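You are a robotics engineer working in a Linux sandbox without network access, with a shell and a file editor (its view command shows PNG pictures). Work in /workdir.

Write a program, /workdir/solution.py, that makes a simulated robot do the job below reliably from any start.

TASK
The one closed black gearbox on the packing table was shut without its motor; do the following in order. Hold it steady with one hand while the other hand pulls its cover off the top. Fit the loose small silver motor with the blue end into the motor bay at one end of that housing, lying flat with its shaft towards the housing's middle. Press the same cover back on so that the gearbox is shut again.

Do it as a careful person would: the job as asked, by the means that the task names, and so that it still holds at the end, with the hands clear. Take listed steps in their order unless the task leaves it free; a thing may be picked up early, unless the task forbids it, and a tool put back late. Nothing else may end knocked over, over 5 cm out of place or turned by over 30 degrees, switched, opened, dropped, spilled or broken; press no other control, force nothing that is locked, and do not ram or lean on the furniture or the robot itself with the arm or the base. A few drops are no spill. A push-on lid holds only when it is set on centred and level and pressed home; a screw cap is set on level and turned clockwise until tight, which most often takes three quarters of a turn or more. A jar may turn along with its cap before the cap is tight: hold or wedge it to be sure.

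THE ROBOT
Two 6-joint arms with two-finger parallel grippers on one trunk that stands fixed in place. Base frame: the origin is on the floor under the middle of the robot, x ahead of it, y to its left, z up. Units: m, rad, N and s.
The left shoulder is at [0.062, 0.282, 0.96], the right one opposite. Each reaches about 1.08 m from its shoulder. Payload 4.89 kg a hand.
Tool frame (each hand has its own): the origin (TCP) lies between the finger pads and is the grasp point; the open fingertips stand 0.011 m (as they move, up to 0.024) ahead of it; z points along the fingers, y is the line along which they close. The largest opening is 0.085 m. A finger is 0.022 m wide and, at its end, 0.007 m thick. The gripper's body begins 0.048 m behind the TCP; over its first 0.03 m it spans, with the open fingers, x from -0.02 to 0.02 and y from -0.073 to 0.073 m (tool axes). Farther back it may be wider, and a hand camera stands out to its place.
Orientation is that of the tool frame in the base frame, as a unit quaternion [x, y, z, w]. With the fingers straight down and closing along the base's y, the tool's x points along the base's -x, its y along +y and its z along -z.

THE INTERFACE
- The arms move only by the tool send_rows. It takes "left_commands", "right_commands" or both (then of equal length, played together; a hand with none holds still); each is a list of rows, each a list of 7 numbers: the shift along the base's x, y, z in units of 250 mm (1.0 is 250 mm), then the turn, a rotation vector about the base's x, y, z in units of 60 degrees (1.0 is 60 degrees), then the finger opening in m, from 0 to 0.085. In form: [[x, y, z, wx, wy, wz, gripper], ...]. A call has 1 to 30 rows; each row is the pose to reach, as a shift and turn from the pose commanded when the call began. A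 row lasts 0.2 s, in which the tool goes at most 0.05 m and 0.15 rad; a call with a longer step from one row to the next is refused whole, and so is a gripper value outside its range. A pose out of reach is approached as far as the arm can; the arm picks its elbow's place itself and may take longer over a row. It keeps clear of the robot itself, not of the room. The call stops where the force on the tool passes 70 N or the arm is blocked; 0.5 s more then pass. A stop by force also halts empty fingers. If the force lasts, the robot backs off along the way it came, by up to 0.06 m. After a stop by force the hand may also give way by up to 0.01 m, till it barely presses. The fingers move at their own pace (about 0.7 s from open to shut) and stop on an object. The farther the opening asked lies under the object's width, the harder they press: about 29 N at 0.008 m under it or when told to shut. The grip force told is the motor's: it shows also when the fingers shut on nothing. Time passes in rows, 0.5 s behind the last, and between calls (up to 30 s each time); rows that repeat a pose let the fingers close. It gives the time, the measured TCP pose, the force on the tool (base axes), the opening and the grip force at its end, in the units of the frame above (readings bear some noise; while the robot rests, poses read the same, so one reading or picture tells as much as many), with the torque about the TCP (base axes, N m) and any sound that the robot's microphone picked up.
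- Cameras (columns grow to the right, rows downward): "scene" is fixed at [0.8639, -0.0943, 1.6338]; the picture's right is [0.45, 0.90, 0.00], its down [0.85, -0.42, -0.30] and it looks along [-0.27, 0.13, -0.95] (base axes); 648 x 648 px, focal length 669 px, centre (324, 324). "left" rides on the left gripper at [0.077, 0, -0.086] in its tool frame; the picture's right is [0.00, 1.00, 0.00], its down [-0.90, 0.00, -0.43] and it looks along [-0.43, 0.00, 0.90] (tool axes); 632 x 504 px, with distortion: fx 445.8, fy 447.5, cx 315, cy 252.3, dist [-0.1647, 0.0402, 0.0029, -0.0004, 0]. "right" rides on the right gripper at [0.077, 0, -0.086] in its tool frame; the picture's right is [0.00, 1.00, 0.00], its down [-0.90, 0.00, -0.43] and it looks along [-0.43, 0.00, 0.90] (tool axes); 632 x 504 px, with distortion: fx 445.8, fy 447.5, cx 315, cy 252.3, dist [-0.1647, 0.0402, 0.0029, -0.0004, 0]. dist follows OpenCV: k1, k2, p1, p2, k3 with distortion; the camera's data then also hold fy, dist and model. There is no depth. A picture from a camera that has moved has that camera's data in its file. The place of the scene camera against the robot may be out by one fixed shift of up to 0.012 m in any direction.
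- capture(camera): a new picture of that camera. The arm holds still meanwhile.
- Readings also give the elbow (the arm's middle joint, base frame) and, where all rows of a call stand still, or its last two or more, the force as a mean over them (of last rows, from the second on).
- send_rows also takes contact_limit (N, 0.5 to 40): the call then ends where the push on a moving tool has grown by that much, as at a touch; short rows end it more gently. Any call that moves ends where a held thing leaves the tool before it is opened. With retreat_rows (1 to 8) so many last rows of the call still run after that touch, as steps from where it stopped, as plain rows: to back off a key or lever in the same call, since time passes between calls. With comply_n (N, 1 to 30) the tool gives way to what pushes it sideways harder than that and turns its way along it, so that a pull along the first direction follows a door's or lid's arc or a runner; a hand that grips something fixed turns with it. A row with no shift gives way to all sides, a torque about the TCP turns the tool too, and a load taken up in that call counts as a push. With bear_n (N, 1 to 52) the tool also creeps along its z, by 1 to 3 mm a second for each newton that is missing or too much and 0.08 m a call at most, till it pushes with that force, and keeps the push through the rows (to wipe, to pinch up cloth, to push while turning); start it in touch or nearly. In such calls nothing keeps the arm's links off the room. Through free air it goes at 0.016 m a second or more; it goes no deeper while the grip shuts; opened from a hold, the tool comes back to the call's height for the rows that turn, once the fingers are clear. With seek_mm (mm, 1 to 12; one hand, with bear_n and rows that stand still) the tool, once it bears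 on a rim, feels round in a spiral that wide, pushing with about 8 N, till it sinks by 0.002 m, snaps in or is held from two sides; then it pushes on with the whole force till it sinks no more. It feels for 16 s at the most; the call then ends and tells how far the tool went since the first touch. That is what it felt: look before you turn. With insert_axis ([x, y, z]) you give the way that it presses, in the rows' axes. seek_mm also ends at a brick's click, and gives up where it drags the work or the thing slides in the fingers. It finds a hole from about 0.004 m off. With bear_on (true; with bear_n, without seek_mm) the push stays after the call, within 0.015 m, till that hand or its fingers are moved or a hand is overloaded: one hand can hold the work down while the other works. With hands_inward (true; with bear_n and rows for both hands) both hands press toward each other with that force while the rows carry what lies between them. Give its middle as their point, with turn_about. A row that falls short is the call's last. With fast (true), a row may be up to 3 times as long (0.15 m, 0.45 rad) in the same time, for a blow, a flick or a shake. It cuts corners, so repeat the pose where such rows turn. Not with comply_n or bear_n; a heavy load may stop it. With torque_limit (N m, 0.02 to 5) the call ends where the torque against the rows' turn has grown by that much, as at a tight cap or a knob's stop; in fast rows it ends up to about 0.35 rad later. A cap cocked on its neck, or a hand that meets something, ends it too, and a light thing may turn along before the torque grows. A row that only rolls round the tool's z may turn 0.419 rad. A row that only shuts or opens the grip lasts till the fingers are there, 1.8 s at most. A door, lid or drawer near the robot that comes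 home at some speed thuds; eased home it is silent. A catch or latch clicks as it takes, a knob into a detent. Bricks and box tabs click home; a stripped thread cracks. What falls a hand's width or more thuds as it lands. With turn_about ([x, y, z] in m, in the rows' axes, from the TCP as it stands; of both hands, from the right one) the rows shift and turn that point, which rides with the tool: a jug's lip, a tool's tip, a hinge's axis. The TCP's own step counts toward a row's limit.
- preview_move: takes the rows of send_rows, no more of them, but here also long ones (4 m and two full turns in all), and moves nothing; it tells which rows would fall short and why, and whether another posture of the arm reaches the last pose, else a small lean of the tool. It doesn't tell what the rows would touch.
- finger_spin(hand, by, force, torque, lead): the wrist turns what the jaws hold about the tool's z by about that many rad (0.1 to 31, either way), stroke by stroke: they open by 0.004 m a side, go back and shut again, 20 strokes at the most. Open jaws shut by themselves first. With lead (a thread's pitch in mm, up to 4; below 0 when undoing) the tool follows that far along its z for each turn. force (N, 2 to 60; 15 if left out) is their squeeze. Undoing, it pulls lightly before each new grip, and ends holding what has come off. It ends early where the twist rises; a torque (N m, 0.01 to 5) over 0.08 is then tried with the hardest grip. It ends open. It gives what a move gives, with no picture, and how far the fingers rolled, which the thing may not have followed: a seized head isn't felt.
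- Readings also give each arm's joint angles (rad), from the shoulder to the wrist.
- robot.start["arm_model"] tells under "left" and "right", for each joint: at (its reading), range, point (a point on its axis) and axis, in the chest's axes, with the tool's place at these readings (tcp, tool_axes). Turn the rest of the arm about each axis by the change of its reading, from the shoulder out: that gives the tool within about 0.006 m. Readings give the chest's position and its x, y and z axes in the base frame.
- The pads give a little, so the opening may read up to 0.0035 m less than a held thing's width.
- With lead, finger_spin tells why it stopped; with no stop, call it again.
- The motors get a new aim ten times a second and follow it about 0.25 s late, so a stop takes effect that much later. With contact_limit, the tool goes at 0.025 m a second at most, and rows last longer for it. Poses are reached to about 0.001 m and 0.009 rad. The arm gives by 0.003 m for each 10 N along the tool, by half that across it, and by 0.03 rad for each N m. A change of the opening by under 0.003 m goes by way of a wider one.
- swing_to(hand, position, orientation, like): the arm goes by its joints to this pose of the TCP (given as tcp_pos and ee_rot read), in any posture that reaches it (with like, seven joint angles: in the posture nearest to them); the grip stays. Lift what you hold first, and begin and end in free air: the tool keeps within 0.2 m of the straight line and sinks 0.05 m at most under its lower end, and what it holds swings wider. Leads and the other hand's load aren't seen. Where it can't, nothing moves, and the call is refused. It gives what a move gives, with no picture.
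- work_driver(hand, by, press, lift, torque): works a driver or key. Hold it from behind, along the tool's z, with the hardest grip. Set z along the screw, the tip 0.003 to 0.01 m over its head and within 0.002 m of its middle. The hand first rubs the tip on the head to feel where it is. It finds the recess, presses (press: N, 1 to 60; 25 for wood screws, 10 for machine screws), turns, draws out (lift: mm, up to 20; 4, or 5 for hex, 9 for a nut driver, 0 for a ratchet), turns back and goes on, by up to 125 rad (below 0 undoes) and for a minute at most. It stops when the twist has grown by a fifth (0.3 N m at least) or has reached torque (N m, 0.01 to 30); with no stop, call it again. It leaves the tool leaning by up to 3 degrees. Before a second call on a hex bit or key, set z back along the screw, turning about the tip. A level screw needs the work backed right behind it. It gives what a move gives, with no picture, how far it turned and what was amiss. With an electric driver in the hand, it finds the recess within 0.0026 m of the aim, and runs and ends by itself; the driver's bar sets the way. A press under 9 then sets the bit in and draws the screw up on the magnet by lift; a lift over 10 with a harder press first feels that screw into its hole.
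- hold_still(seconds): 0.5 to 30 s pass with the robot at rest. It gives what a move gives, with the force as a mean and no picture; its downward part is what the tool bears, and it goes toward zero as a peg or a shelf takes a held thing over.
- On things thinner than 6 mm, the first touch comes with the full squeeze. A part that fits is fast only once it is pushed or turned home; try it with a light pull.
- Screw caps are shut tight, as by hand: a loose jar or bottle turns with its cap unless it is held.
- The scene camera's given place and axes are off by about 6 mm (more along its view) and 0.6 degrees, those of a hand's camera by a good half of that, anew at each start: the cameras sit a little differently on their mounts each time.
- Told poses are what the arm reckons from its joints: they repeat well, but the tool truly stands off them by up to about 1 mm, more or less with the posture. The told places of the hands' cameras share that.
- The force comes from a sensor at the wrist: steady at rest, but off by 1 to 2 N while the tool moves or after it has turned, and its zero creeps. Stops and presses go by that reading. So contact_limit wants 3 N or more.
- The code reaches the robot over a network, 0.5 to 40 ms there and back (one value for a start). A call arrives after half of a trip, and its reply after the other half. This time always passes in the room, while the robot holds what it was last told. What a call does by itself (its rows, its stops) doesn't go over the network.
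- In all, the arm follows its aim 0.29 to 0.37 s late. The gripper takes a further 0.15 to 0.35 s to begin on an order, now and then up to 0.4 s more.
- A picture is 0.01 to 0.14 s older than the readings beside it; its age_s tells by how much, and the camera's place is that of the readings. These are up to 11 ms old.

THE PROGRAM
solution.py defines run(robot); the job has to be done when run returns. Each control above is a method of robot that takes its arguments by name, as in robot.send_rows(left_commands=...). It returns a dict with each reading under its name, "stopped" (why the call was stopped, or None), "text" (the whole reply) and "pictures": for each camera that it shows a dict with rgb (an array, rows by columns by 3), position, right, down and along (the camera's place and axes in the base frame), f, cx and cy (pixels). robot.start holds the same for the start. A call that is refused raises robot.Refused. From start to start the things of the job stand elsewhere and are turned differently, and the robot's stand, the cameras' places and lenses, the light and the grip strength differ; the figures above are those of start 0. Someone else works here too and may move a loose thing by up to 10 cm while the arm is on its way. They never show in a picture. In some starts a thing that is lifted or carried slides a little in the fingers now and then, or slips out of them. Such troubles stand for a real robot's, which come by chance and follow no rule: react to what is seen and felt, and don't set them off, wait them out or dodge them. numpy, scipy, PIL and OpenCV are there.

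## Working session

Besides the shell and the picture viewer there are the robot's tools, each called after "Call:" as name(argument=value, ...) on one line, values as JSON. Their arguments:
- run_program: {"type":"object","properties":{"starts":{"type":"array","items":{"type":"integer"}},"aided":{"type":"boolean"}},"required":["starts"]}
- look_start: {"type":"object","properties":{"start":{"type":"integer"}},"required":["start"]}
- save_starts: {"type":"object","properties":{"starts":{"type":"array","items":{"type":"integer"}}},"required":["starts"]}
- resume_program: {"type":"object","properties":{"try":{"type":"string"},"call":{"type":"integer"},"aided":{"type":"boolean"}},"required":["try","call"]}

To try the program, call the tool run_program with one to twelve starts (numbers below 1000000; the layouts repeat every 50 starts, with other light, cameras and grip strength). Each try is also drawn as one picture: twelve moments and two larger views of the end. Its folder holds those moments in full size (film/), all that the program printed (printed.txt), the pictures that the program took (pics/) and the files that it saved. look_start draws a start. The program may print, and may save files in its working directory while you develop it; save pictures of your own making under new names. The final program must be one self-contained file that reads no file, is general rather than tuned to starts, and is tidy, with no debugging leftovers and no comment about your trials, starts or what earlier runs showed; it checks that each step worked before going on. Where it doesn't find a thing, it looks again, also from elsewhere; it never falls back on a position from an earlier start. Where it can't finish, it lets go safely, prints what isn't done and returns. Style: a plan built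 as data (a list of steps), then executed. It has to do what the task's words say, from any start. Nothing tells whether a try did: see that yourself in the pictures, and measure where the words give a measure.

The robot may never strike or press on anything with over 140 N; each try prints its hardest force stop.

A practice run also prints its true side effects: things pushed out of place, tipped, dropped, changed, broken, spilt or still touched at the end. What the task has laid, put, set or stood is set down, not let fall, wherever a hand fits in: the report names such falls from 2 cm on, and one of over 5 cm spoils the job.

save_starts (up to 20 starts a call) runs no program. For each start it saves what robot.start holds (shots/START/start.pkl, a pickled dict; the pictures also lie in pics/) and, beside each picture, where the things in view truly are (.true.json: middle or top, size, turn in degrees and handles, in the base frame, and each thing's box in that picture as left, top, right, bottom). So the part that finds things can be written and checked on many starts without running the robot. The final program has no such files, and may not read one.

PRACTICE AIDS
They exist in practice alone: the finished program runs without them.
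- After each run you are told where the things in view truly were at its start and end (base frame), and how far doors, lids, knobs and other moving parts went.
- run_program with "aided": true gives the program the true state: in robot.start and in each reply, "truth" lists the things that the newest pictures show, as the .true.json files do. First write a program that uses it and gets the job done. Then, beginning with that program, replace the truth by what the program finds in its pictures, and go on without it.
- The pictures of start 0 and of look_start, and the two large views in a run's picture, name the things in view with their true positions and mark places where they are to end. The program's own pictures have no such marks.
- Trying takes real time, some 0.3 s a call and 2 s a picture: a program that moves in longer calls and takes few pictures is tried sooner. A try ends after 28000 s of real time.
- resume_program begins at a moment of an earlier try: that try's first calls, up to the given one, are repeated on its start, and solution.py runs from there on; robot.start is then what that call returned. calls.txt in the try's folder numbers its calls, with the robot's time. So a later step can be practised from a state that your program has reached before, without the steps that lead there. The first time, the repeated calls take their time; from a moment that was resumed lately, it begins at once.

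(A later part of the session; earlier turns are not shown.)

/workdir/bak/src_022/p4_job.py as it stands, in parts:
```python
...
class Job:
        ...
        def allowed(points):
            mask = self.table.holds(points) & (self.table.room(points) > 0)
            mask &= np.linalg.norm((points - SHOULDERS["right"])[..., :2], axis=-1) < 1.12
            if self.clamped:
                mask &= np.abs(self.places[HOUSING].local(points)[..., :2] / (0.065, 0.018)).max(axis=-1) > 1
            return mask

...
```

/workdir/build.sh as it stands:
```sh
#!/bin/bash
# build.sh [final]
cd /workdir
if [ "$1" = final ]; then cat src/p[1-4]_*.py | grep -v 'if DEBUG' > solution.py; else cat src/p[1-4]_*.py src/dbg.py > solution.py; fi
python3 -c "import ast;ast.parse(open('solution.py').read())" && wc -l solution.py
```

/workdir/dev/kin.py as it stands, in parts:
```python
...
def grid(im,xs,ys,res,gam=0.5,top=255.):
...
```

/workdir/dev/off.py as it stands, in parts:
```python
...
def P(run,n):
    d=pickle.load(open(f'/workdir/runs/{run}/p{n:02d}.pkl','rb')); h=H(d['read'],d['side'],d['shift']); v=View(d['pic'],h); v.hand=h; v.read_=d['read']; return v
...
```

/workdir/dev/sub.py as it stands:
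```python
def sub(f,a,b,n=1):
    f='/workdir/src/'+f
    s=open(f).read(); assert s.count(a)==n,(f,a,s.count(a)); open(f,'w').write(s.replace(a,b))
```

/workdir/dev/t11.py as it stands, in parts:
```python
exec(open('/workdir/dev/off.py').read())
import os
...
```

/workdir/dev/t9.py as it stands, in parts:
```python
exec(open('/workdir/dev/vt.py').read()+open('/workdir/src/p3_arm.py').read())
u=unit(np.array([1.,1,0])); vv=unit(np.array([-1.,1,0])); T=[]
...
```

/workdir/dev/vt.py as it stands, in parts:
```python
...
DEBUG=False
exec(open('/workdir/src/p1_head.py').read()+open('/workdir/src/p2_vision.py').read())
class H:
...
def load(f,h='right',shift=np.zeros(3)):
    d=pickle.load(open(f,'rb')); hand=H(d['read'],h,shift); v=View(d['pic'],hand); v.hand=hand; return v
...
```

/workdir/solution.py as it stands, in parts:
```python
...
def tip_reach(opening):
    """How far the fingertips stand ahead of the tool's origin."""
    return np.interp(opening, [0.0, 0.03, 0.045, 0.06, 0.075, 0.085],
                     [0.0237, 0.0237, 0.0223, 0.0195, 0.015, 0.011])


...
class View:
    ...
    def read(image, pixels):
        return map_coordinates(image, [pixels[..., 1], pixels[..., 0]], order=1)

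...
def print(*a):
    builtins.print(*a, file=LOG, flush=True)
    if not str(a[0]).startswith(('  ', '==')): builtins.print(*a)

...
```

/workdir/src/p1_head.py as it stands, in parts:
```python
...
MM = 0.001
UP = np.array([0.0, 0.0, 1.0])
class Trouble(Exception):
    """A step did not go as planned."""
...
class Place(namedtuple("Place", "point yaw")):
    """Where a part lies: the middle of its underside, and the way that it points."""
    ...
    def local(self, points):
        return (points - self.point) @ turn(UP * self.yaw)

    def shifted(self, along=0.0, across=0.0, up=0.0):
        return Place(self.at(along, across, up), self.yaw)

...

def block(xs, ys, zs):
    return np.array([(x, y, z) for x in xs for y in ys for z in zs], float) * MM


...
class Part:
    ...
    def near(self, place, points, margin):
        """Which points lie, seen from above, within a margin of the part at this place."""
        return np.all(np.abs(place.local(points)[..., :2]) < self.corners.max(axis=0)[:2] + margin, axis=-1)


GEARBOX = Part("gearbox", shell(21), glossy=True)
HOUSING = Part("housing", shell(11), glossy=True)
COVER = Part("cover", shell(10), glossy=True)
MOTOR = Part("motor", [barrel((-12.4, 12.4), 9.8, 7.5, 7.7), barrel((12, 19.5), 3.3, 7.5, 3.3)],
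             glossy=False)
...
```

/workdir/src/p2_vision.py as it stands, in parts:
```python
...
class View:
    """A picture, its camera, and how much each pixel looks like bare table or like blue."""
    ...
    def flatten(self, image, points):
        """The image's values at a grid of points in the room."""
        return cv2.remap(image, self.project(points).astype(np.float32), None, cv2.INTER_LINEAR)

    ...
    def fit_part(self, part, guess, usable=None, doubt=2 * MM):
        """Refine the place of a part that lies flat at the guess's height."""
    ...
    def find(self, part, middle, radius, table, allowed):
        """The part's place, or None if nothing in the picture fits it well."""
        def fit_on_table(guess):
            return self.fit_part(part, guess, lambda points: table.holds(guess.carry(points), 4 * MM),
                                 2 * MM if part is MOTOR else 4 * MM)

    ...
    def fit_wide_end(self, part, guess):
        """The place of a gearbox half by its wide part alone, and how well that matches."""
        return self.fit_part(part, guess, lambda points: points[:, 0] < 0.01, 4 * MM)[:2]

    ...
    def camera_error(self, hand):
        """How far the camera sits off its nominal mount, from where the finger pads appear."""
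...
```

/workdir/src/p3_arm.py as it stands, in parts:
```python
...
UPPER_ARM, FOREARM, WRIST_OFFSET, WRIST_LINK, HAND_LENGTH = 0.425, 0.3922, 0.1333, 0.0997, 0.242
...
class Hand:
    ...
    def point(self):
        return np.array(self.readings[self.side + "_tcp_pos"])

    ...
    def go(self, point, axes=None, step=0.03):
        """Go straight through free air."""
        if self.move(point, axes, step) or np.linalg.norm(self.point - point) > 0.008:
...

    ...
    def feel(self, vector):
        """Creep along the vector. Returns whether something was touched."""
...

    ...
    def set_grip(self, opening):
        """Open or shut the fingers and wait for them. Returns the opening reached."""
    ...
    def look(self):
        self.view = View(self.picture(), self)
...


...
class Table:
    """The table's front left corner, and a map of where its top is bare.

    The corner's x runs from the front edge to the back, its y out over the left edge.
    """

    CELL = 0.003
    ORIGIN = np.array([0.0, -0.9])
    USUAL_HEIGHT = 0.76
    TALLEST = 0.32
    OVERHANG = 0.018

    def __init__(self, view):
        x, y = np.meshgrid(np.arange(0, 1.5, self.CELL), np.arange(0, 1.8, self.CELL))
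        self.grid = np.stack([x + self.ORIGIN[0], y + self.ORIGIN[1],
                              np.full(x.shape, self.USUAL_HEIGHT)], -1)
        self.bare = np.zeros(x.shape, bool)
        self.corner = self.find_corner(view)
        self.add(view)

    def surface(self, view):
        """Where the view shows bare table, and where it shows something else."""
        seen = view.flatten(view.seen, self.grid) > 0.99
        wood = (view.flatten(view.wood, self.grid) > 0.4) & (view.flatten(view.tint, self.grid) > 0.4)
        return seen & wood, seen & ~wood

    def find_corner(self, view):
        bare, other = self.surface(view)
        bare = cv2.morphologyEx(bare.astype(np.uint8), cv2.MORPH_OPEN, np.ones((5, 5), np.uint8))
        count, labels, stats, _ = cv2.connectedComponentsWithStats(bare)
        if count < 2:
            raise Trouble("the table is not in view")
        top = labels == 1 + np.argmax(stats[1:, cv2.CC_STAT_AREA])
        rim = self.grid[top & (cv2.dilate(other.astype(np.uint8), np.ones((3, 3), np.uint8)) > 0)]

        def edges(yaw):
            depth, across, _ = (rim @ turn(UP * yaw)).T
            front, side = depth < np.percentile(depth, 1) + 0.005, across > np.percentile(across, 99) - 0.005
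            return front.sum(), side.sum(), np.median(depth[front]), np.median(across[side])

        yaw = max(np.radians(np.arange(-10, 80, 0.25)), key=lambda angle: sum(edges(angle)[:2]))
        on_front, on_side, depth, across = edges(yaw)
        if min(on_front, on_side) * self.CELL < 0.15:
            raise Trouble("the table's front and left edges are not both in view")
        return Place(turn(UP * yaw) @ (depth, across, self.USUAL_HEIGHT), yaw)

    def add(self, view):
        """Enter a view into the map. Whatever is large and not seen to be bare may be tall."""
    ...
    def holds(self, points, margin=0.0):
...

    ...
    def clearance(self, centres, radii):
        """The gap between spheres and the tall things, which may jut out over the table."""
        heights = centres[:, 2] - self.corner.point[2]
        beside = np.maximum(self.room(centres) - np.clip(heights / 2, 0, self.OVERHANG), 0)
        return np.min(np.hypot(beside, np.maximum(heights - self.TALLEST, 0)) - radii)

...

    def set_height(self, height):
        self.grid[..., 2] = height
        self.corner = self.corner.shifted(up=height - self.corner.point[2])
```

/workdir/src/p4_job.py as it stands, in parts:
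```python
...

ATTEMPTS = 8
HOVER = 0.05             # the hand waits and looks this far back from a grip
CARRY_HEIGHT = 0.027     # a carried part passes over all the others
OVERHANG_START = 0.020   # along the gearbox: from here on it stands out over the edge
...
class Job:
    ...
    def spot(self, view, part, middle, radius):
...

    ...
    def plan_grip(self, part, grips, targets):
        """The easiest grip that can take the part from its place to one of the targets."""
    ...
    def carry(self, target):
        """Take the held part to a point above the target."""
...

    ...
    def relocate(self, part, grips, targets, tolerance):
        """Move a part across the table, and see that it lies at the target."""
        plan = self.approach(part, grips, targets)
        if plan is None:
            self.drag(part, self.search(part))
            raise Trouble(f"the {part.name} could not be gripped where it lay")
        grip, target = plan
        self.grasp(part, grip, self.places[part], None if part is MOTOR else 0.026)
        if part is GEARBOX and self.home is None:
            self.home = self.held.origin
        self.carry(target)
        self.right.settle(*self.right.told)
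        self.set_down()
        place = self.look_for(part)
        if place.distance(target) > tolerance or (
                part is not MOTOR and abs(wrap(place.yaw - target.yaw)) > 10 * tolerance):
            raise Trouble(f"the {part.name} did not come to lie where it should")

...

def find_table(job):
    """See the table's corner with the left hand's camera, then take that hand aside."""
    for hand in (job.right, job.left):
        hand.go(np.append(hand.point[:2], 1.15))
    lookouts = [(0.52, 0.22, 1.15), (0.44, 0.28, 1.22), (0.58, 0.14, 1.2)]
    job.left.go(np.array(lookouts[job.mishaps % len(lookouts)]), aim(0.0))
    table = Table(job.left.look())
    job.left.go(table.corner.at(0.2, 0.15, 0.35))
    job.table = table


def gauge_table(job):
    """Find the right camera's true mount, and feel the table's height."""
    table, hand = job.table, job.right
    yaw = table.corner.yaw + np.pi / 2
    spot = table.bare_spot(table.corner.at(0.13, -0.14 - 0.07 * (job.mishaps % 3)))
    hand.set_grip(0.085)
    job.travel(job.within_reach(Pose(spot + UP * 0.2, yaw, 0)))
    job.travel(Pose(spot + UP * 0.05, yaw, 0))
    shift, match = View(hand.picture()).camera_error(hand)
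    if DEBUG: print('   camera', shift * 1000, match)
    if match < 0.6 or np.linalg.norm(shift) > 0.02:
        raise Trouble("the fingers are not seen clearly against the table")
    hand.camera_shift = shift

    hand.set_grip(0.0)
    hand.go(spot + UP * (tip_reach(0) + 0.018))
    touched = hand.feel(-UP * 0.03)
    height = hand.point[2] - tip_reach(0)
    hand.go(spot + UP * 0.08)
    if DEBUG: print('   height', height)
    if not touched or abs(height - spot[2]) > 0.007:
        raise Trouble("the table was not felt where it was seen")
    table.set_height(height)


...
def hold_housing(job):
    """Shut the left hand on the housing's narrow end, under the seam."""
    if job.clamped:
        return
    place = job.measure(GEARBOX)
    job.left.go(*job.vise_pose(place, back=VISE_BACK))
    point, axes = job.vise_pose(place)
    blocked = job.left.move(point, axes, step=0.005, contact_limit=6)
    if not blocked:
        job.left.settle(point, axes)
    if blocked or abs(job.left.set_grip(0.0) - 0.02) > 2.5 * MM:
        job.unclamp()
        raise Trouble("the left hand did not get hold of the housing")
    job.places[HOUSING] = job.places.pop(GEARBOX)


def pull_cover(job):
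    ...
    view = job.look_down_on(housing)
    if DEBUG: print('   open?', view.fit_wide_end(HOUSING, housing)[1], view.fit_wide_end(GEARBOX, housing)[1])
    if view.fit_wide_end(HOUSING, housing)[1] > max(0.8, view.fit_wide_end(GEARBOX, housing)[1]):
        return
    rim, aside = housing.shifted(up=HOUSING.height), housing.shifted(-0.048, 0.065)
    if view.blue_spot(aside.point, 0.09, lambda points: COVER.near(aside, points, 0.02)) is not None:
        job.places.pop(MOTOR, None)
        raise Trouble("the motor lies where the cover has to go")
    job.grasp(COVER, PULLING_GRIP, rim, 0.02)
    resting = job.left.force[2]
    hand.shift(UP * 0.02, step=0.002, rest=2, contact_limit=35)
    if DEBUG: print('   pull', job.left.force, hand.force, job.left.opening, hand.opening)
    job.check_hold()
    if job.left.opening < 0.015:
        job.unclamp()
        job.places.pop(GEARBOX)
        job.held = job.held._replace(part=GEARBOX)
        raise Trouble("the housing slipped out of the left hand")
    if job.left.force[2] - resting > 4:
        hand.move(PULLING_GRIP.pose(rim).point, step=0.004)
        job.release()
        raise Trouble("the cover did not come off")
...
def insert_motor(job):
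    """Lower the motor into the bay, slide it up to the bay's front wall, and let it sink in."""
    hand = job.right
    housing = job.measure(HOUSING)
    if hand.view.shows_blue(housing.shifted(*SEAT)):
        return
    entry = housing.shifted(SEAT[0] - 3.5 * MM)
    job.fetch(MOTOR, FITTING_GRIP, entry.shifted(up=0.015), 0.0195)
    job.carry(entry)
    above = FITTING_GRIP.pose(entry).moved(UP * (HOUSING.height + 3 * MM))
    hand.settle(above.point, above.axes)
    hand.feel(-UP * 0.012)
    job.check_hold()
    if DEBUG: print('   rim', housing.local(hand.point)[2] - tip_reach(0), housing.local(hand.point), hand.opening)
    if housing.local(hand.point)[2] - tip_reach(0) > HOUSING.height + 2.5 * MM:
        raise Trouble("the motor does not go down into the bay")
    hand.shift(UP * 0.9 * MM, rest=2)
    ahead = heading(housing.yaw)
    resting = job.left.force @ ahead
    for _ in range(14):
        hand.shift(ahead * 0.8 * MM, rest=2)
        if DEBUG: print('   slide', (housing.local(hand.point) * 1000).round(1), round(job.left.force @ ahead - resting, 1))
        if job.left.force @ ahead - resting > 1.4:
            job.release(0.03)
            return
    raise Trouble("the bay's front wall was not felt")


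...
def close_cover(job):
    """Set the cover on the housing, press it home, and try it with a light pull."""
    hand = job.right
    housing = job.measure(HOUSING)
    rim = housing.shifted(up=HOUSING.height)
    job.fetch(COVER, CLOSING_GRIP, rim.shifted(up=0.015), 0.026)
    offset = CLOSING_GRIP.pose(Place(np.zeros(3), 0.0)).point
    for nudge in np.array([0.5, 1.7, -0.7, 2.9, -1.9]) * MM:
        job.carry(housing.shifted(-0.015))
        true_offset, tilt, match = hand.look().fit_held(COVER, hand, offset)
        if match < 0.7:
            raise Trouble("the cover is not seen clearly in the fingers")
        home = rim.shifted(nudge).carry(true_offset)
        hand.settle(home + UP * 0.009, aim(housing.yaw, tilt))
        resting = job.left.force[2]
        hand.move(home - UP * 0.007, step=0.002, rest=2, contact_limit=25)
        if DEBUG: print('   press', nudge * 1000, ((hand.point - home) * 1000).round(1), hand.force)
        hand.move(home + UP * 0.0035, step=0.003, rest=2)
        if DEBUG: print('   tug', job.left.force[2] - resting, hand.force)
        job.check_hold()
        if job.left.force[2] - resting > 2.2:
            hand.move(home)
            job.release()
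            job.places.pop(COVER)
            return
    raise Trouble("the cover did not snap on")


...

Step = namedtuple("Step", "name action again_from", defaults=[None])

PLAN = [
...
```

```bash
cd /workdir && cp -r src bak/src_030 && python3 - <<'EOF'
import sys; sys.path.insert(0,'dev')
from sub import sub
# table height: a first guess only, replaced by what is felt
sub('p3_arm.py','''    USUAL_HEIGHT = 0.76
    TALLEST = 0.32
    OVERHANG = 0.018

    def __init__(self, view):
        x, y = np.meshgrid(np.arange(0, 1.5, self.CELL), np.arange(0, 1.8, self.CELL))
        self.grid = np.stack([x + self.ORIGIN[0], y + self.ORIGIN[1],
                              np.full(x.shape, self.USUAL_HEIGHT)], -1)
        self.bare = np.zeros(x.shape, bool)
        self.corner = self.find_corner(view)
        self.add(view)
''','''    TALLEST = 0.32       # what stands on the table is taken to be this high
    JUT = 0.018          # and to jut out this far over its foot, as handles do

    def __init__(self, view, height):
        x, y = np.meshgrid(np.arange(0, 1.5, self.CELL), np.arange(0, 1.8, self.CELL))
        self.grid = np.stack([x + self.ORIGIN[0], y + self.ORIGIN[1], np.full(x.shape, height)], -1)
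        self.bare = np.zeros(x.shape, bool)
        self.distances = None
        self.corner = self.find_corner(view).shifted(up=height)
        self.add(view)
''')
sub('p3_arm.py','(depth, across, self.USUAL_HEIGHT), yaw)','(depth, across, 0.0), yaw)')
sub('p3_arm.py','0, self.OVERHANG), 0)','0, self.JUT), 0)')
sub('p3_arm.py','''"""The gap between spheres and the tall things, which may jut out over the table."""''','''"""The gap between spheres and the tall things."""''')
sub('p3_arm.py','''

    def set_height(self, height):
        self.grid[..., 2] = height
        self.corner = self.corner.shifted(up=height - self.corner.point[2])
''','''
''')
sub('p4_job.py','Table(job.left.look())','Table(job.left.look(), BENCH_HEIGHT)')
sub('p4_job.py','''    hand.go(spot + UP * (tip_reach(0) + 0.018))
    touched = hand.feel(-UP * 0.03)
''','''    touched = hand.feel(-UP * 0.06)
''')
sub('p4_job.py','''    if not touched or abs(height - spot[2]) > 0.007:
        raise Trouble("the table was not felt where it was seen")
    table.set_height(height)
''','''    if not touched:
        raise Trouble("the table was not felt where it was seen")
    job.table = Table(job.left.view, height)
''')
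sub('p4_job.py','''ATTEMPTS = 8
''','''ATTEMPTS = 8
BENCH_HEIGHT = 0.76      # a table's customary height, which serves until the top is felt
''')
# named widths
sub('p1_head.py','''def block(xs, ys, zs):
''','''WIDE, NARROW, MOTOR_WIDTH = 0.026, 0.020, 0.0195


def block(xs, ys, zs):
    """The corners of a box whose bounds are given in millimetres."""
''')
sub('p4_job.py','None if part is MOTOR else 0.026)','None if part is MOTOR else WIDE)')
sub('p4_job.py','abs(job.left.set_grip(0.0) - 0.02) > 2.5 * MM','abs(job.left.set_grip(0.0) - NARROW) > 2.5 * MM')
sub('p4_job.py','PULLING_GRIP, rim, 0.02)','PULLING_GRIP, rim, NARROW)')
sub('p4_job.py','entry.shifted(up=0.015), 0.0195)','entry.shifted(up=0.015), MOTOR_WIDTH)')
sub('p4_job.py','rim.shifted(up=0.015), 0.026)','rim.shifted(up=0.015), WIDE)')
sub('p4_job.py','''Step = namedtuple("Step", "name action again_from", defaults=[None])
''','''# ---------------------------------------------------------------- the plan

# A step that fails is tried again, or the plan goes back to the step that it names.
Step = namedtuple("Step", "name action again_from", defaults=[None])
''')
sub('p4_job.py','''def find_table(job):''','''# ---------------------------------------------------------------- the steps

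def find_table(job):''')
EOF
./build.sh final; awk 'length>100' solution.py | wc -l; awk 'length>106 {print NR": "length}' solution.py; python3 -m pyflakes solution.py 2>&1 | head; python3 -m pycodestyle --max-line-length=110 solution.py 2>&1 | head; grep -n "0\.012" src/p4_job.py | cut -c1-140
```

```text
1357 solution.py
12
113: 108
193: 110
635: 109
python3.13: No module named pyflakes
python3.13: No module named pycodestyle
15:GEARBOX_GRIPS = [Grip(twist, tilt, -0.01, 0.003, 0.012, 0.05)
261:        if opening < 0.012 or (width is not None and abs(opening - width) > 3 * MM):
267:        if self.held and self.right.opening < 0.012:
287:        if expect_room and not self.motor_fitted and height() > 0.012:
305:        if self.held and self.right.set_grip(0.0) > 0.012:
313:        if self.held and self.right.opening > 0.012:
552:        if abs(along - SEAT[0] + 0.012) > 0.008 or abs(across) > 0.006:
568:    hand.feel(-UP * 0.012)
591:        hand.feel(-UP * 0.012)
```

```bash
cd /workdir && python3 - <<'EOF'
import sys; sys.path.insert(0,'dev')
from sub import sub
sub('p4_job.py','if opening < 0.012 or','if opening < EMPTY or')
sub('p4_job.py','self.right.opening < 0.012:','self.right.opening < EMPTY:')
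sub('p4_job.py','self.right.set_grip(0.0) > 0.012:','self.right.set_grip(0.0) > EMPTY:')
sub('p4_job.py','self.right.opening > 0.012:','self.right.opening > EMPTY:')
sub('p4_job.py','if job.left.opening < 0.015:','if job.left.opening < EMPTY:')
sub('p4_job.py','''HOVER = 0.05 ''','''EMPTY = 0.012            # fingers that shut further than this hold nothing
HOVER = 0.05 ''')
EOF
./build.sh final; awk 'length>100 {print NR": "$0}' solution.py; cat > dev/lint.py <<'EOF'
import ast,re,collections
src=open('/workdir/solution.py').read(); t=ast.parse(src)
defs=set()
for n in ast.walk(t):
    if isinstance(n,(ast.FunctionDef,ast.ClassDef)): defs.add(n.name)
    elif isinstance(n,ast.Name) and isinstance(n.ctx,ast.Store): defs.add(n.id)
    elif isinstance(n,ast.Attribute) and isinstance(n.ctx,ast.Store): defs.add(n.attr)
    elif isinstance(n,ast.alias): defs.add(n.asname or n.name)
loads=collections.Counter([n.id for n in ast.walk(t) if isinstance(n,ast.Name) and isinstance(n.ctx,ast.Load)]+[n.attr for n in ast.walk(t) if isinstance(n,ast.Attribute) and isinstance(n.ctx,ast.Load)])
print('unused',[d for d in defs if not loads[d]])
import builtins
args={a.arg for n in ast.walk(t) if isinstance(n,ast.arguments) for a in n.args+([n.kwarg] if n.kwarg else [])}|{n.name for n in ast.walk(t) if isinstance(n,ast.ExceptHandler)}
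print('undefined',{n.id for n in ast.walk(t) if isinstance(n,ast.Name) and n.id not in defs|args and not hasattr(builtins,n.id)})
for f in ast.walk(t):
    if isinstance(f,ast.FunctionDef):
        st={n.id for n in ast.walk(f) if isinstance(n,ast.Name) and isinstance(n.ctx,ast.Store)}|{a.arg for a in f.args.args}
        ld={n.id for n in ast.walk(f) if isinstance(n,ast.Name) and isinstance(n.ctx,ast.Load)}
        u=st-ld-{'_','self'}
        if u: print(f.name,u)
print('words',re.findall(r'DEBUG|dbg|truth|pickle|open\(|start \d',src))
EOF
python3 dev/lint.py; sed -n 1,30p dev/off.py
```

```text
1358 solution.py
113:         return np.all(np.abs(place.local(points)[..., :2]) < self.corners.max(axis=0)[:2] + margin, axis=-1)
193:         matrix = np.array([[self.focal[0], 0, self.centre[0]], [0, self.focal[1], self.centre[1]], [0, 0, 1]])
336:         blue = cv2.GaussianBlur(self.flatten(self.blue * self.seen, grid), (0, 0), 4) * allowed(grid)
344:             return self.fit_part(part, guess, lambda points: table.holds(guess.carry(points), 4 * MM),
354:                     fits = [fit_on_table(Place(guess.point, guess.yaw + flip)) for flip in (0.0, np.pi)]
421:     lift = np.arctan2(reach, rise) - np.arctan2(FOREARM * np.sin(elbow), UPPER_ARM + FOREARM * cosine)
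431:     spheres = [(0, 0, z, 42) for z in (-85, -110, -135, -160)] + [(0, 0, z, 62) for z in (-205, -245)]
621:         wood = (view.flatten(view.wood, self.grid) > 0.4) & (view.flatten(view.tint, self.grid) > 0.4)
635:             front, side = depth < np.percentile(depth, 1) + 0.005, across > np.percentile(across, 99) - 0.005
917:                 return self.plan_grip(part, [plan[0]], targets) or self.plan_grip(part, grips, targets)
1181:     if view.blue_spot(aside.point, 0.09, lambda points: COVER.near(aside, points, 0.02)) is not None:
1206:     blue = view.blue_spot(housing.at(-0.04), 0.07, lambda points: HOUSING.near(housing, points, 0.028))
unused ['_', 'run', '__init__']
undefined set()
words []
import pickle,json,time,sys,glob,re
import numpy as np
np.set_printoptions(precision=4,suppress=True,linewidth=200)
DEBUG=False
exec(''.join(open(f).read() for f in sorted(glob.glob('/workdir/src/p[1-4]_*.py'))))
u=unit(np.array([1.,1,0])); vv=unit(np.array([-1.,1,0]))
class H:
    def __init__(s,read,h,shift):
        s.point=np.array(read[h+'_tcp_pos']); s.axes=Rotation.from_quat(read[h+'_ee_rot']).as_matrix(); s.opening=read[h+'_gripper_width']; s.camera_shift=shift
def P(run,n):
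    d=pickle.load(open(f'/workdir/runs/{run}/p{n:02d}.pkl','rb')); h=H(d['read'],d['side'],d['shift']); v=View(d['pic'],h); v.hand=h; v.read_=d['read']; return v
class FR:
    def __init__(s,n=0): s.start=pickle.load(open(f'/workdir/shots/{n}/start.pkl','rb'))
def draw(v,pieces,sc=2,box=None,gam=0.6):
    im=(255*(v.rgb[:,:,::-1]/255.)**gam).astype(np.uint8)
    im=cv2.resize(im,None,fx=sc,fy=sc,interpolation=cv2.INTER_CUBIC)
    Q,N=v.outline(pieces); px=v.project(Q)
    for p in px: cv2.circle(im,tuple(int(round(x)) for x in (p+0.5)*sc-0.5),0,(0,255,0),-1)
    if box: c=(px.min(0)+px.max(0))/2*sc; return cv2.getRectSubPix(im,box,(float(int(c[0])),float(int(c[1]))))
    return im
```

```bash
cd /workdir && python3 - <<'EOF'
import sys; sys.path.insert(0,'dev')
from sub import sub
sub('p1_head.py','''        return np.all(np.abs(place.local(points)[..., :2]) < self.corners.max(axis=0)[:2] + margin, axis=-1)
''','''        bounds = self.corners.max(axis=0)[:2] + margin
        return np.all(np.abs(place.local(points)[..., :2]) < bounds, axis=-1)
''')
sub('p2_vision.py','''        matrix = np.array([[self.focal[0], 0, self.centre[0]], [0, self.focal[1], self.centre[1]], [0, 0, 1]])
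''','''        (fx, fy), (cx, cy) = self.focal, self.centre
        matrix = np.array([[fx, 0, cx], [0, fy, cy], [0, 0, 1]])
''')
sub('p2_vision.py','''        blue = cv2.GaussianBlur(self.flatten(self.blue * self.seen, grid), (0, 0), 4) * allowed(grid)
''','''        blue = cv2.GaussianBlur(self.flatten(self.blue * self.seen, grid), (0, 0), 4)
        blue *= allowed(grid)
''')
sub('p2_vision.py','''            return self.fit_part(part, guess, lambda points: table.holds(guess.carry(points), 4 * MM),
                                 2 * MM if part is MOTOR else 4 * MM)
''','''            doubt = 2 * MM if part is MOTOR else 4 * MM
            return self.fit_part(part, guess, lambda at: table.holds(guess.carry(at), 4 * MM), doubt)
''')
sub('p2_vision.py','''                    fits = [fit_on_table(Place(guess.point, guess.yaw + flip)) for flip in (0.0, np.pi)]
''','''                    fits = fit_on_table(guess), fit_on_table(Place(guess.point, guess.yaw + np.pi))
''')
sub('p3_arm.py','''    lift = np.arctan2(reach, rise) - np.arctan2(FOREARM * np.sin(elbow), UPPER_ARM + FOREARM * cosine)
''','''    droop = np.arctan2(FOREARM * np.sin(elbow), UPPER_ARM + FOREARM * cosine)
    lift = np.arctan2(reach, rise) - droop
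''')
sub('p3_arm.py','''    spheres = [(0, 0, z, 42) for z in (-85, -110, -135, -160)] + [(0, 0, z, 62) for z in (-205, -245)]
''','''    spheres = [(0, 0, z, 42) for z in (-85, -110, -135, -160)]
    spheres += [(0, 0, z, 62) for z in (-205, -245)]
''')
sub('p3_arm.py','''        wood = (view.flatten(view.wood, self.grid) > 0.4) & (view.flatten(view.tint, self.grid) > 0.4)
''','''        wood = np.minimum(*(view.flatten(cue, self.grid) for cue in (view.wood, view.tint))) > 0.4
''')
sub('p3_arm.py','''            front, side = depth < np.percentile(depth, 1) + 0.005, across > np.percentile(across, 99) - 0.005
''','''            front = depth < np.percentile(depth, 1) + 0.005
            side = across > np.percentile(across, 99) - 0.005
''')
sub('p4_job.py','''                return self.plan_grip(part, [plan[0]], targets) or self.plan_grip(part, grips, targets)
''','''                return (self.plan_grip(part, [plan[0]], targets)
                        or self.plan_grip(part, grips, targets))
''')
sub('p4_job.py','lambda points: COVER.near(aside, points, 0.02))','lambda at: COVER.near(aside, at, 0.02))')
sub('p4_job.py','lambda points: HOUSING.near(housing, points, 0.028))','lambda at: HOUSING.near(housing, at, 0.028))')
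EOF
./build.sh final; awk 'length>101 {print NR": "$0}' solution.py; python3 dev/lint.py
cat > dev/t30.py <<'EOF'
import warnings; warnings.simplefilter('ignore')
exec(open('/workdir/dev/off.py').read())
import traceback
t=Table(P('030_start3025',1),0.7605); print(t.corner)
v=P('030_start3025',8)
g=Place(v.hand.point*[1,1,0]+[0,0,.76],0.8)
print(v.fit_part(GEARBOX,g,lambda p:p[:,0]>9))
for off in ([.3,0,0],[-.3,0,0],[0,.3,0],[0,-.3,0]):
    for part in (GEARBOX,MOTOR):
        t0=time.time()
        try: r=v.find(part,g.point+off,0.13,t,lambda p:t.holds(p)); r2=v.fit_wide_end(GEARBOX,Place(g.point+off,0))[1]
        except Exception as e: r=r2=repr(e)
        print(off,part.name,r,r2,round(time.time()-t0,1))
# degenerate pictures
d=pickle.load(open('/workdir/runs/030_start3025/p08.pkl','rb'))
for val in (0,128,255):
    pic=dict(d['pic']); pic['rgb']=np.full_like(pic['rgb'],val)
    for name,f in (('find',lambda w:w.find(MOTOR,g.point,0.13,t,lambda p:t.holds(p))),('findg',lambda w:w.find(GEARBOX,g.point,0.13,t,lambda p:t.holds(p))),('table',lambda w:Table(w,0.76).corner),('cam',lambda w:w.camera_error(v.hand))):
        try: r=f(View(pic,v.hand))
        except Exception as e: r=repr(e)[:80]
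        print(val,name,r)
EOF
python3 dev/t30.py
```

```text
1365 solution.py
unused ['__init__', 'run', '_']
undefined set()
words []
Place(point=array([0.4277, 0.1444, 0.7605]), yaw=np.float64(0.7897614865274342))
(Place(point=array([ 0.8025, -0.1139,  0.76  ]), yaw=np.float64(0.8)), np.float64(0.0), np.float64(nan))
[0.3, 0, 0] gearbox None 0.0 0.2
[0.3, 0, 0] motor None 0.0 0.3
[-0.3, 0, 0] gearbox None 0.0 0.3
[-0.3, 0, 0] motor None 0.0 0.4
[0, 0.3, 0] gearbox None 0.0 0.2
[0, 0.3, 0] motor None 0.0 0.3
[0, -0.3, 0] gearbox None 0.0 0.3
[0, -0.3, 0] motor None 0.0 0.4
0 find None
0 findg None
0 table IndexError('index -1 is out of bounds for axis 0 with size 0')
0 cam (array([0., 0., 0.]), np.float64(0.0))
128 find None
128 findg None
128 table IndexError('index -1 is out of bounds for axis 0 with size 0')
128 cam (array([0., 0., 0.]), np.float64(0.0))
255 find None
255 findg None
255 table IndexError('index -1 is out of bounds for axis 0 with size 0')
255 cam (array([0., 0., 0.]), np.float64(0.0))
```

```bash
cd /workdir && python3 - <<'EOF'
import sys; sys.path.insert(0,'dev')
from sub import sub
sub('p3_arm.py','        if count < 2:\n','        if count < 2 or not other.any():\n')
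EOF
./build.sh final; python3 dev/lint.py; cp -r src bak/src_031; cp solution.py bak/solution_031.py
```

```text
1365 solution.py
unused ['__init__', 'run', '_']
undefined set()
words []
```

Call:
run_program(starts=[4001,4067,4119,4181,4232,4283,4334,4385,4437,4488,4539])

```text
start 4001: the program ran to its end; ended at 256 s after 159 calls; force stops 0; side effects: none; picture: runs/031_start4001/film.png
truly, at the start (base frame, m): closed gearbox middle [0.75, -0.042, 0.765], turned 45.0 degrees; toy motor middle [0.634, -0.01, 0.768], turned 105.0 degrees; motor bay top [0.722, -0.07, 0.762], turned 45.0 degrees; top left spares cabinet drawer middle [0.896, 0.183, 1.008], slid to 0.0 (shut 0.0, open 0.125); second left spares cabinet drawer middle [0.896, 0.183, 0.935], slid to 0.0 (shut 0.0, open 0.125); third left spares cabinet drawer middle [0.896, 0.183, 0.862], slid to 0.0 (shut 0.0, open 0.125); top second spares cabinet drawer middle [0.965, 0.114, 1.008], slid to 0.0 (shut 0.0, open 0.125); second second spares cabinet drawer middle [0.965, 0.114, 0.935], slid to 0.0 (shut 0.0, open 0.125); bottom left spares cabinet drawer middle [0.896, 0.183, 0.789], slid to 0.0 (shut 0.0, open 0.125); third second spares cabinet drawer middle [0.965, 0.114, 0.862], slid to 0.0 (shut 0.0, open 0.125); gearbox cover middle [0.75, -0.042, 0.776], turned 45.0 degrees; bottom second spares cabinet drawer middle [0.965, 0.114, 0.789], slid to 0.0 (shut 0.0, open 0.125)
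truly, at the end (base frame, m): closed gearbox middle [0.754, -0.041, 0.765], turned 45.0 degrees; toy motor middle [0.727, -0.068, 0.77], turned 45.0 degrees; motor bay top [0.726, -0.068, 0.762], turned 45.0 degrees; gearbox cover middle [0.754, -0.041, 0.776], turned 45.0 degrees; second second spares cabinet drawer middle [0.965, 0.114, 0.935], slid to 0.0 (shut 0.0, open 0.125); second left spares cabinet drawer middle [0.896, 0.183, 0.935], slid to 0.0 (shut 0.0, open 0.125); third second spares cabinet drawer middle [0.965, 0.114, 0.862], slid to 0.0 (shut 0.0, open 0.125); third left spares cabinet drawer middle [0.896, 0.183, 0.862], slid to 0.0 (shut 0.0, open 0.125); top second spares cabinet drawer middle [0.965, 0.114, 1.008], slid to 0.0 (shut 0.0, open 0.125); top left spares cabinet drawer middle [0.896, 0.183, 1.008], slid to 0.0 (shut 0.0, open 0.125); bottom second spares cabinet drawer middle [0.965, 0.114, 0.789], slid to 0.0 (shut 0.0, open 0.125); second third spares cabinet drawer middle [1.033, 0.046, 0.935], slid to 0.0 (shut 0.0, open 0.125); bottom left spares cabinet drawer middle [0.896, 0.183, 0.789], slid to 0.0 (shut 0.0, open 0.125); third third spares cabinet drawer middle [1.033, 0.046, 0.862], slid to 0.0 (shut 0.0, open 0.125); bottom third spares cabinet drawer middle [1.033, 0.046, 0.789], slid to 0.0 (shut 0.0, open 0.125); third right spares cabinet drawer middle [1.102, -0.023, 0.862], slid to 0.0 (shut 0.0, open 0.125)
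truly, parts that move: top left spares cabinet drawer slides from 0 (shut) to 125 (open) mm: 0 at the start, 0 to 0 on the way, 0 at the end; second left spares cabinet drawer slides from 0 (shut) to 125 (open) mm: 0 at the start, 0 to 0 on the way, 0 at the end; third left spares cabinet drawer slides from 0 (shut) to 125 (open) mm: 0 at the start, 0 to 0 on the way, 0 at the end; top second spares cabinet drawer slides from 0 (shut) to 125 (open) mm: 0 at the start, 0 to 0 on the way, 0 at the end; second second spares cabinet drawer slides from 0 (shut) to 125 (open) mm: 0 at the start, 0 to 0 on the way, 0 at the end; bottom left spares cabinet drawer slides from 0 (shut) to 125 (open) mm: 0 at the start, 0 to 0 on the way, 0 at the end; third second spares cabinet drawer slides from 0 (shut) to 125 (open) mm: 0 at the start, 0 to 0 on the way, 0 at the end; bottom second spares cabinet drawer slides from 0 (shut) to 125 (open) mm: 0 at the start, 0 to 0 on the way, 0 at the end
The motor is fitted and the gearbox is shut.

start 4067: the program ran to its end; ended at 261 s after 169 calls; force stops 0; side effects: none; picture: runs/031_start4067/film.png
truly, at the start (base frame, m): closed gearbox middle [0.776, -0.072, 0.765], turned 45.0 degrees; toy motor middle [0.84, 0.058, 0.768], turned 1.0 degrees; motor bay top [0.749, -0.099, 0.762], turned 45.0 degrees; top left spares cabinet drawer middle [0.931, 0.218, 1.008], slid to 0.0 (shut 0.0, open 0.125); second left spares cabinet drawer middle [0.931, 0.218, 0.935], slid to 0.0 (shut 0.0, open 0.125); third left spares cabinet drawer middle [0.931, 0.218, 0.862], slid to 0.0 (shut 0.0, open 0.125); top second spares cabinet drawer middle [1.0, 0.15, 1.008], slid to 0.0 (shut 0.0, open 0.125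); second second spares cabinet drawer middle [1.0, 0.15, 0.935], slid to 0.0 (shut 0.0, open 0.125); bottom left spares cabinet drawer middle [0.931, 0.218, 0.789], slid to 0.0 (shut 0.0, open 0.125); third second spares cabinet drawer middle [1.0, 0.15, 0.862], slid to 0.0 (shut 0.0, open 0.125); gearbox cover middle [0.776, -0.072, 0.776], turned 45.0 degrees; bottom second spares cabinet drawer middle [1.0, 0.15, 0.789], slid to 0.0 (shut 0.0, open 0.125); top third spares cabinet drawer middle [1.069, 0.081, 1.008], slid to 0.0 (shut 0.0, open 0.125); second third spares cabinet drawer middle [1.069, 0.081, 0.935], slid to 0.0 (shut 0.0, open 0.125)
truly, at the end (base frame, m): closed gearbox middle [0.778, -0.07, 0.765], turned 45.0 degrees; toy motor middle [0.75, -0.096, 0.77], turned 45.0 degrees; motor bay top [0.75, -0.097, 0.762], turned 45.0 degrees; gearbox cover middle [0.778, -0.07, 0.776], turned 45.0 degrees; second second spares cabinet drawer middle [1.0, 0.15, 0.935], slid to 0.0 (shut 0.0, open 0.125); third second spares cabinet drawer middle [1.0, 0.15, 0.862], slid to 0.0 (shut 0.0, open 0.125); toothed rack middle [1.04, 0.052, 0.775], turned -29.0 degrees; top second spares cabinet drawer middle [1.0, 0.15, 1.008], slid to 0.0 (shut 0.0, open 0.125); second left spares cabinet drawer middle [0.931, 0.218, 0.935], slid to 0.0 (shut 0.0, open 0.125); second third spares cabinet drawer middle [1.069, 0.081, 0.935], slid to 0.0 (shut 0.0, open 0.125); third left spares cabinet drawer middle [0.931, 0.218, 0.862], slid to 0.0 (shut 0.0, open 0.125); third third spares cabinet drawer middle [1.069, 0.081, 0.862], slid to 0.0 (shut 0.0, open 0.125); bottom second spares cabinet drawer middle [1.0, 0.15, 0.789], slid to 0.0 (shut 0.0, open 0.125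); top left spares cabinet drawer middle [0.931, 0.218, 1.008], slid to 0.0 (shut 0.0, open 0.125); top third spares cabinet drawer middle [1.069, 0.081, 1.008], slid to 0.0 (shut 0.0, open 0.125); bottom left spares cabinet drawer middle [0.931, 0.218, 0.789], slid to 0.0 (shut 0.0, open 0.125)
truly, parts that move: top left spares cabinet drawer slides from 0 (shut) to 125 (open) mm: 0 at the start, 0 to 0 on the way, 0 at the end; second left spares cabinet drawer slides from 0 (shut) to 125 (open) mm: 0 at the start, 0 to 0 on the way, 0 at the end; third left spares cabinet drawer slides from 0 (shut) to 125 (open) mm: 0 at the start, 0 to 0 on the way, 0 at the end; top second spares cabinet drawer slides from 0 (shut) to 125 (open) mm: 0 at the start, 0 to 0 on the way, 0 at the end; second second spares cabinet drawer slides from 0 (shut) to 125 (open) mm: 0 at the start, 0 to 0 on the way, 0 at the end; bottom left spares cabinet drawer slides from 0 (shut) to 125 (open) mm: 0 at the start, 0 to 0 on the way, 0 at the end; third second spares cabinet drawer slides from 0 (shut) to 125 (open) mm: 0 at the start, 0 to 0 on the way, 0 at the end; bottom second spares cabinet drawer slides from 0 (shut) to 125 (open) mm: 0 at the start, 0 to 0 on the way, 0 at the end
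Could not put the gearbox back: the gearbox slipped out of the fingers.
The motor is fitted and the gearbox is shut.

start 4119: the program ran to its end; ended at 297 s after 188 calls; force stops 0; side effects: none; picture: runs/031_start4119/film.png
truly, at the start (base frame, m): closed gearbox middle [0.781, -0.074, 0.765], turned 45.0 degrees; toy motor middle [0.691, -0.072, 0.768], turned -156.0 degrees; motor bay top [0.754, -0.101, 0.762], turned 45.0 degrees; gearbox cover middle [0.781, -0.074, 0.776], turned 45.0 degrees; top left spares cabinet drawer middle [0.931, 0.148, 1.008], slid to 0.0 (shut 0.0, open 0.125); second left spares cabinet drawer middle [0.931, 0.148, 0.935], slid to 0.0 (shut 0.0, open 0.125); third left spares cabinet drawer middle [0.931, 0.148, 0.862], slid to 0.0 (shut 0.0, open 0.125)
truly, at the end (base frame, m): closed gearbox middle [0.783, -0.074, 0.765], turned 46.0 degrees; toy motor middle [0.757, -0.101, 0.77], turned 45.0 degrees; motor bay top [0.756, -0.102, 0.762], turned 46.0 degrees; gearbox cover middle [0.783, -0.074, 0.776], turned 45.0 degrees; second second spares cabinet drawer middle [1.0, 0.079, 0.935], slid to 0.0 (shut 0.0, open 0.125); second left spares cabinet drawer middle [0.931, 0.148, 0.935], slid to 0.0 (shut 0.0, open 0.125); third second spares cabinet drawer middle [1.0, 0.079, 0.862], slid to 0.0 (shut 0.0, open 0.125); third left spares cabinet drawer middle [0.931, 0.148, 0.862], slid to 0.0 (shut 0.0, open 0.125); top second spares cabinet drawer middle [1.0, 0.079, 1.008], slid to 0.0 (shut 0.0, open 0.125); top left spares cabinet drawer middle [0.931, 0.148, 1.008], slid to 0.0 (shut 0.0, open 0.125); bottom second spares cabinet drawer middle [1.0, 0.079, 0.789], slid to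 0.0 (shut 0.0, open 0.125); bottom left spares cabinet drawer middle [0.931, 0.148, 0.789], slid to 0.0 (shut 0.0, open 0.125); third third spares cabinet drawer middle [1.069, 0.011, 0.862], slid to 0.0 (shut 0.0, open 0.125); bottom third spares cabinet drawer middle [1.069, 0.011, 0.789], slid to 0.0 (shut 0.0, open 0.125); bottom right spares cabinet drawer middle [1.137, -0.058, 0.789], slid to 0.0 (shut 0.0, open 0.125)
truly, parts that move: top left spares cabinet drawer slides from 0 (shut) to 125 (open) mm: 0 at the start, 0 to 0 on the way, 0 at the end; second left spares cabinet drawer slides from 0 (shut) to 125 (open) mm: 0 at the start, 0 to 0 on the way, 0 at the end; third left spares cabinet drawer slides from 0 (shut) to 125 (open) mm: 0 at the start, 0 to 0 on the way, 0 at the end; bottom left spares cabinet drawer slides from 0 (shut) to 125 (open) mm: 0 at the start, 0 to 0 on the way, 0 at the end; second second spares cabinet drawer slides from 0 (shut) to 125 (open) mm: 0 at the start, 0 to 0 on the way, 0 at the end; top second spares cabinet drawer slides from 0 (shut) to 125 (open) mm: 0 at the start, 0 to 0 on the way, 0 at the end; third second spares cabinet drawer slides from 0 (shut) to 125 (open) mm: 0 at the start, 0 to 0 on the way, 0 at the end; bottom second spares cabinet drawer slides from 0 (shut) to 125 (open) mm: 0 at the start, 0 to 0 on the way, 0 at the end
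Could not bring the gearbox to the holding hand: the gearbox slipped out of the fingers.
The motor is fitted and the gearbox is shut.

start 4181: the program ran to its end; ended at 227 s after 143 calls; force stops 0; side effects: none; picture: runs/031_start4181/film.png
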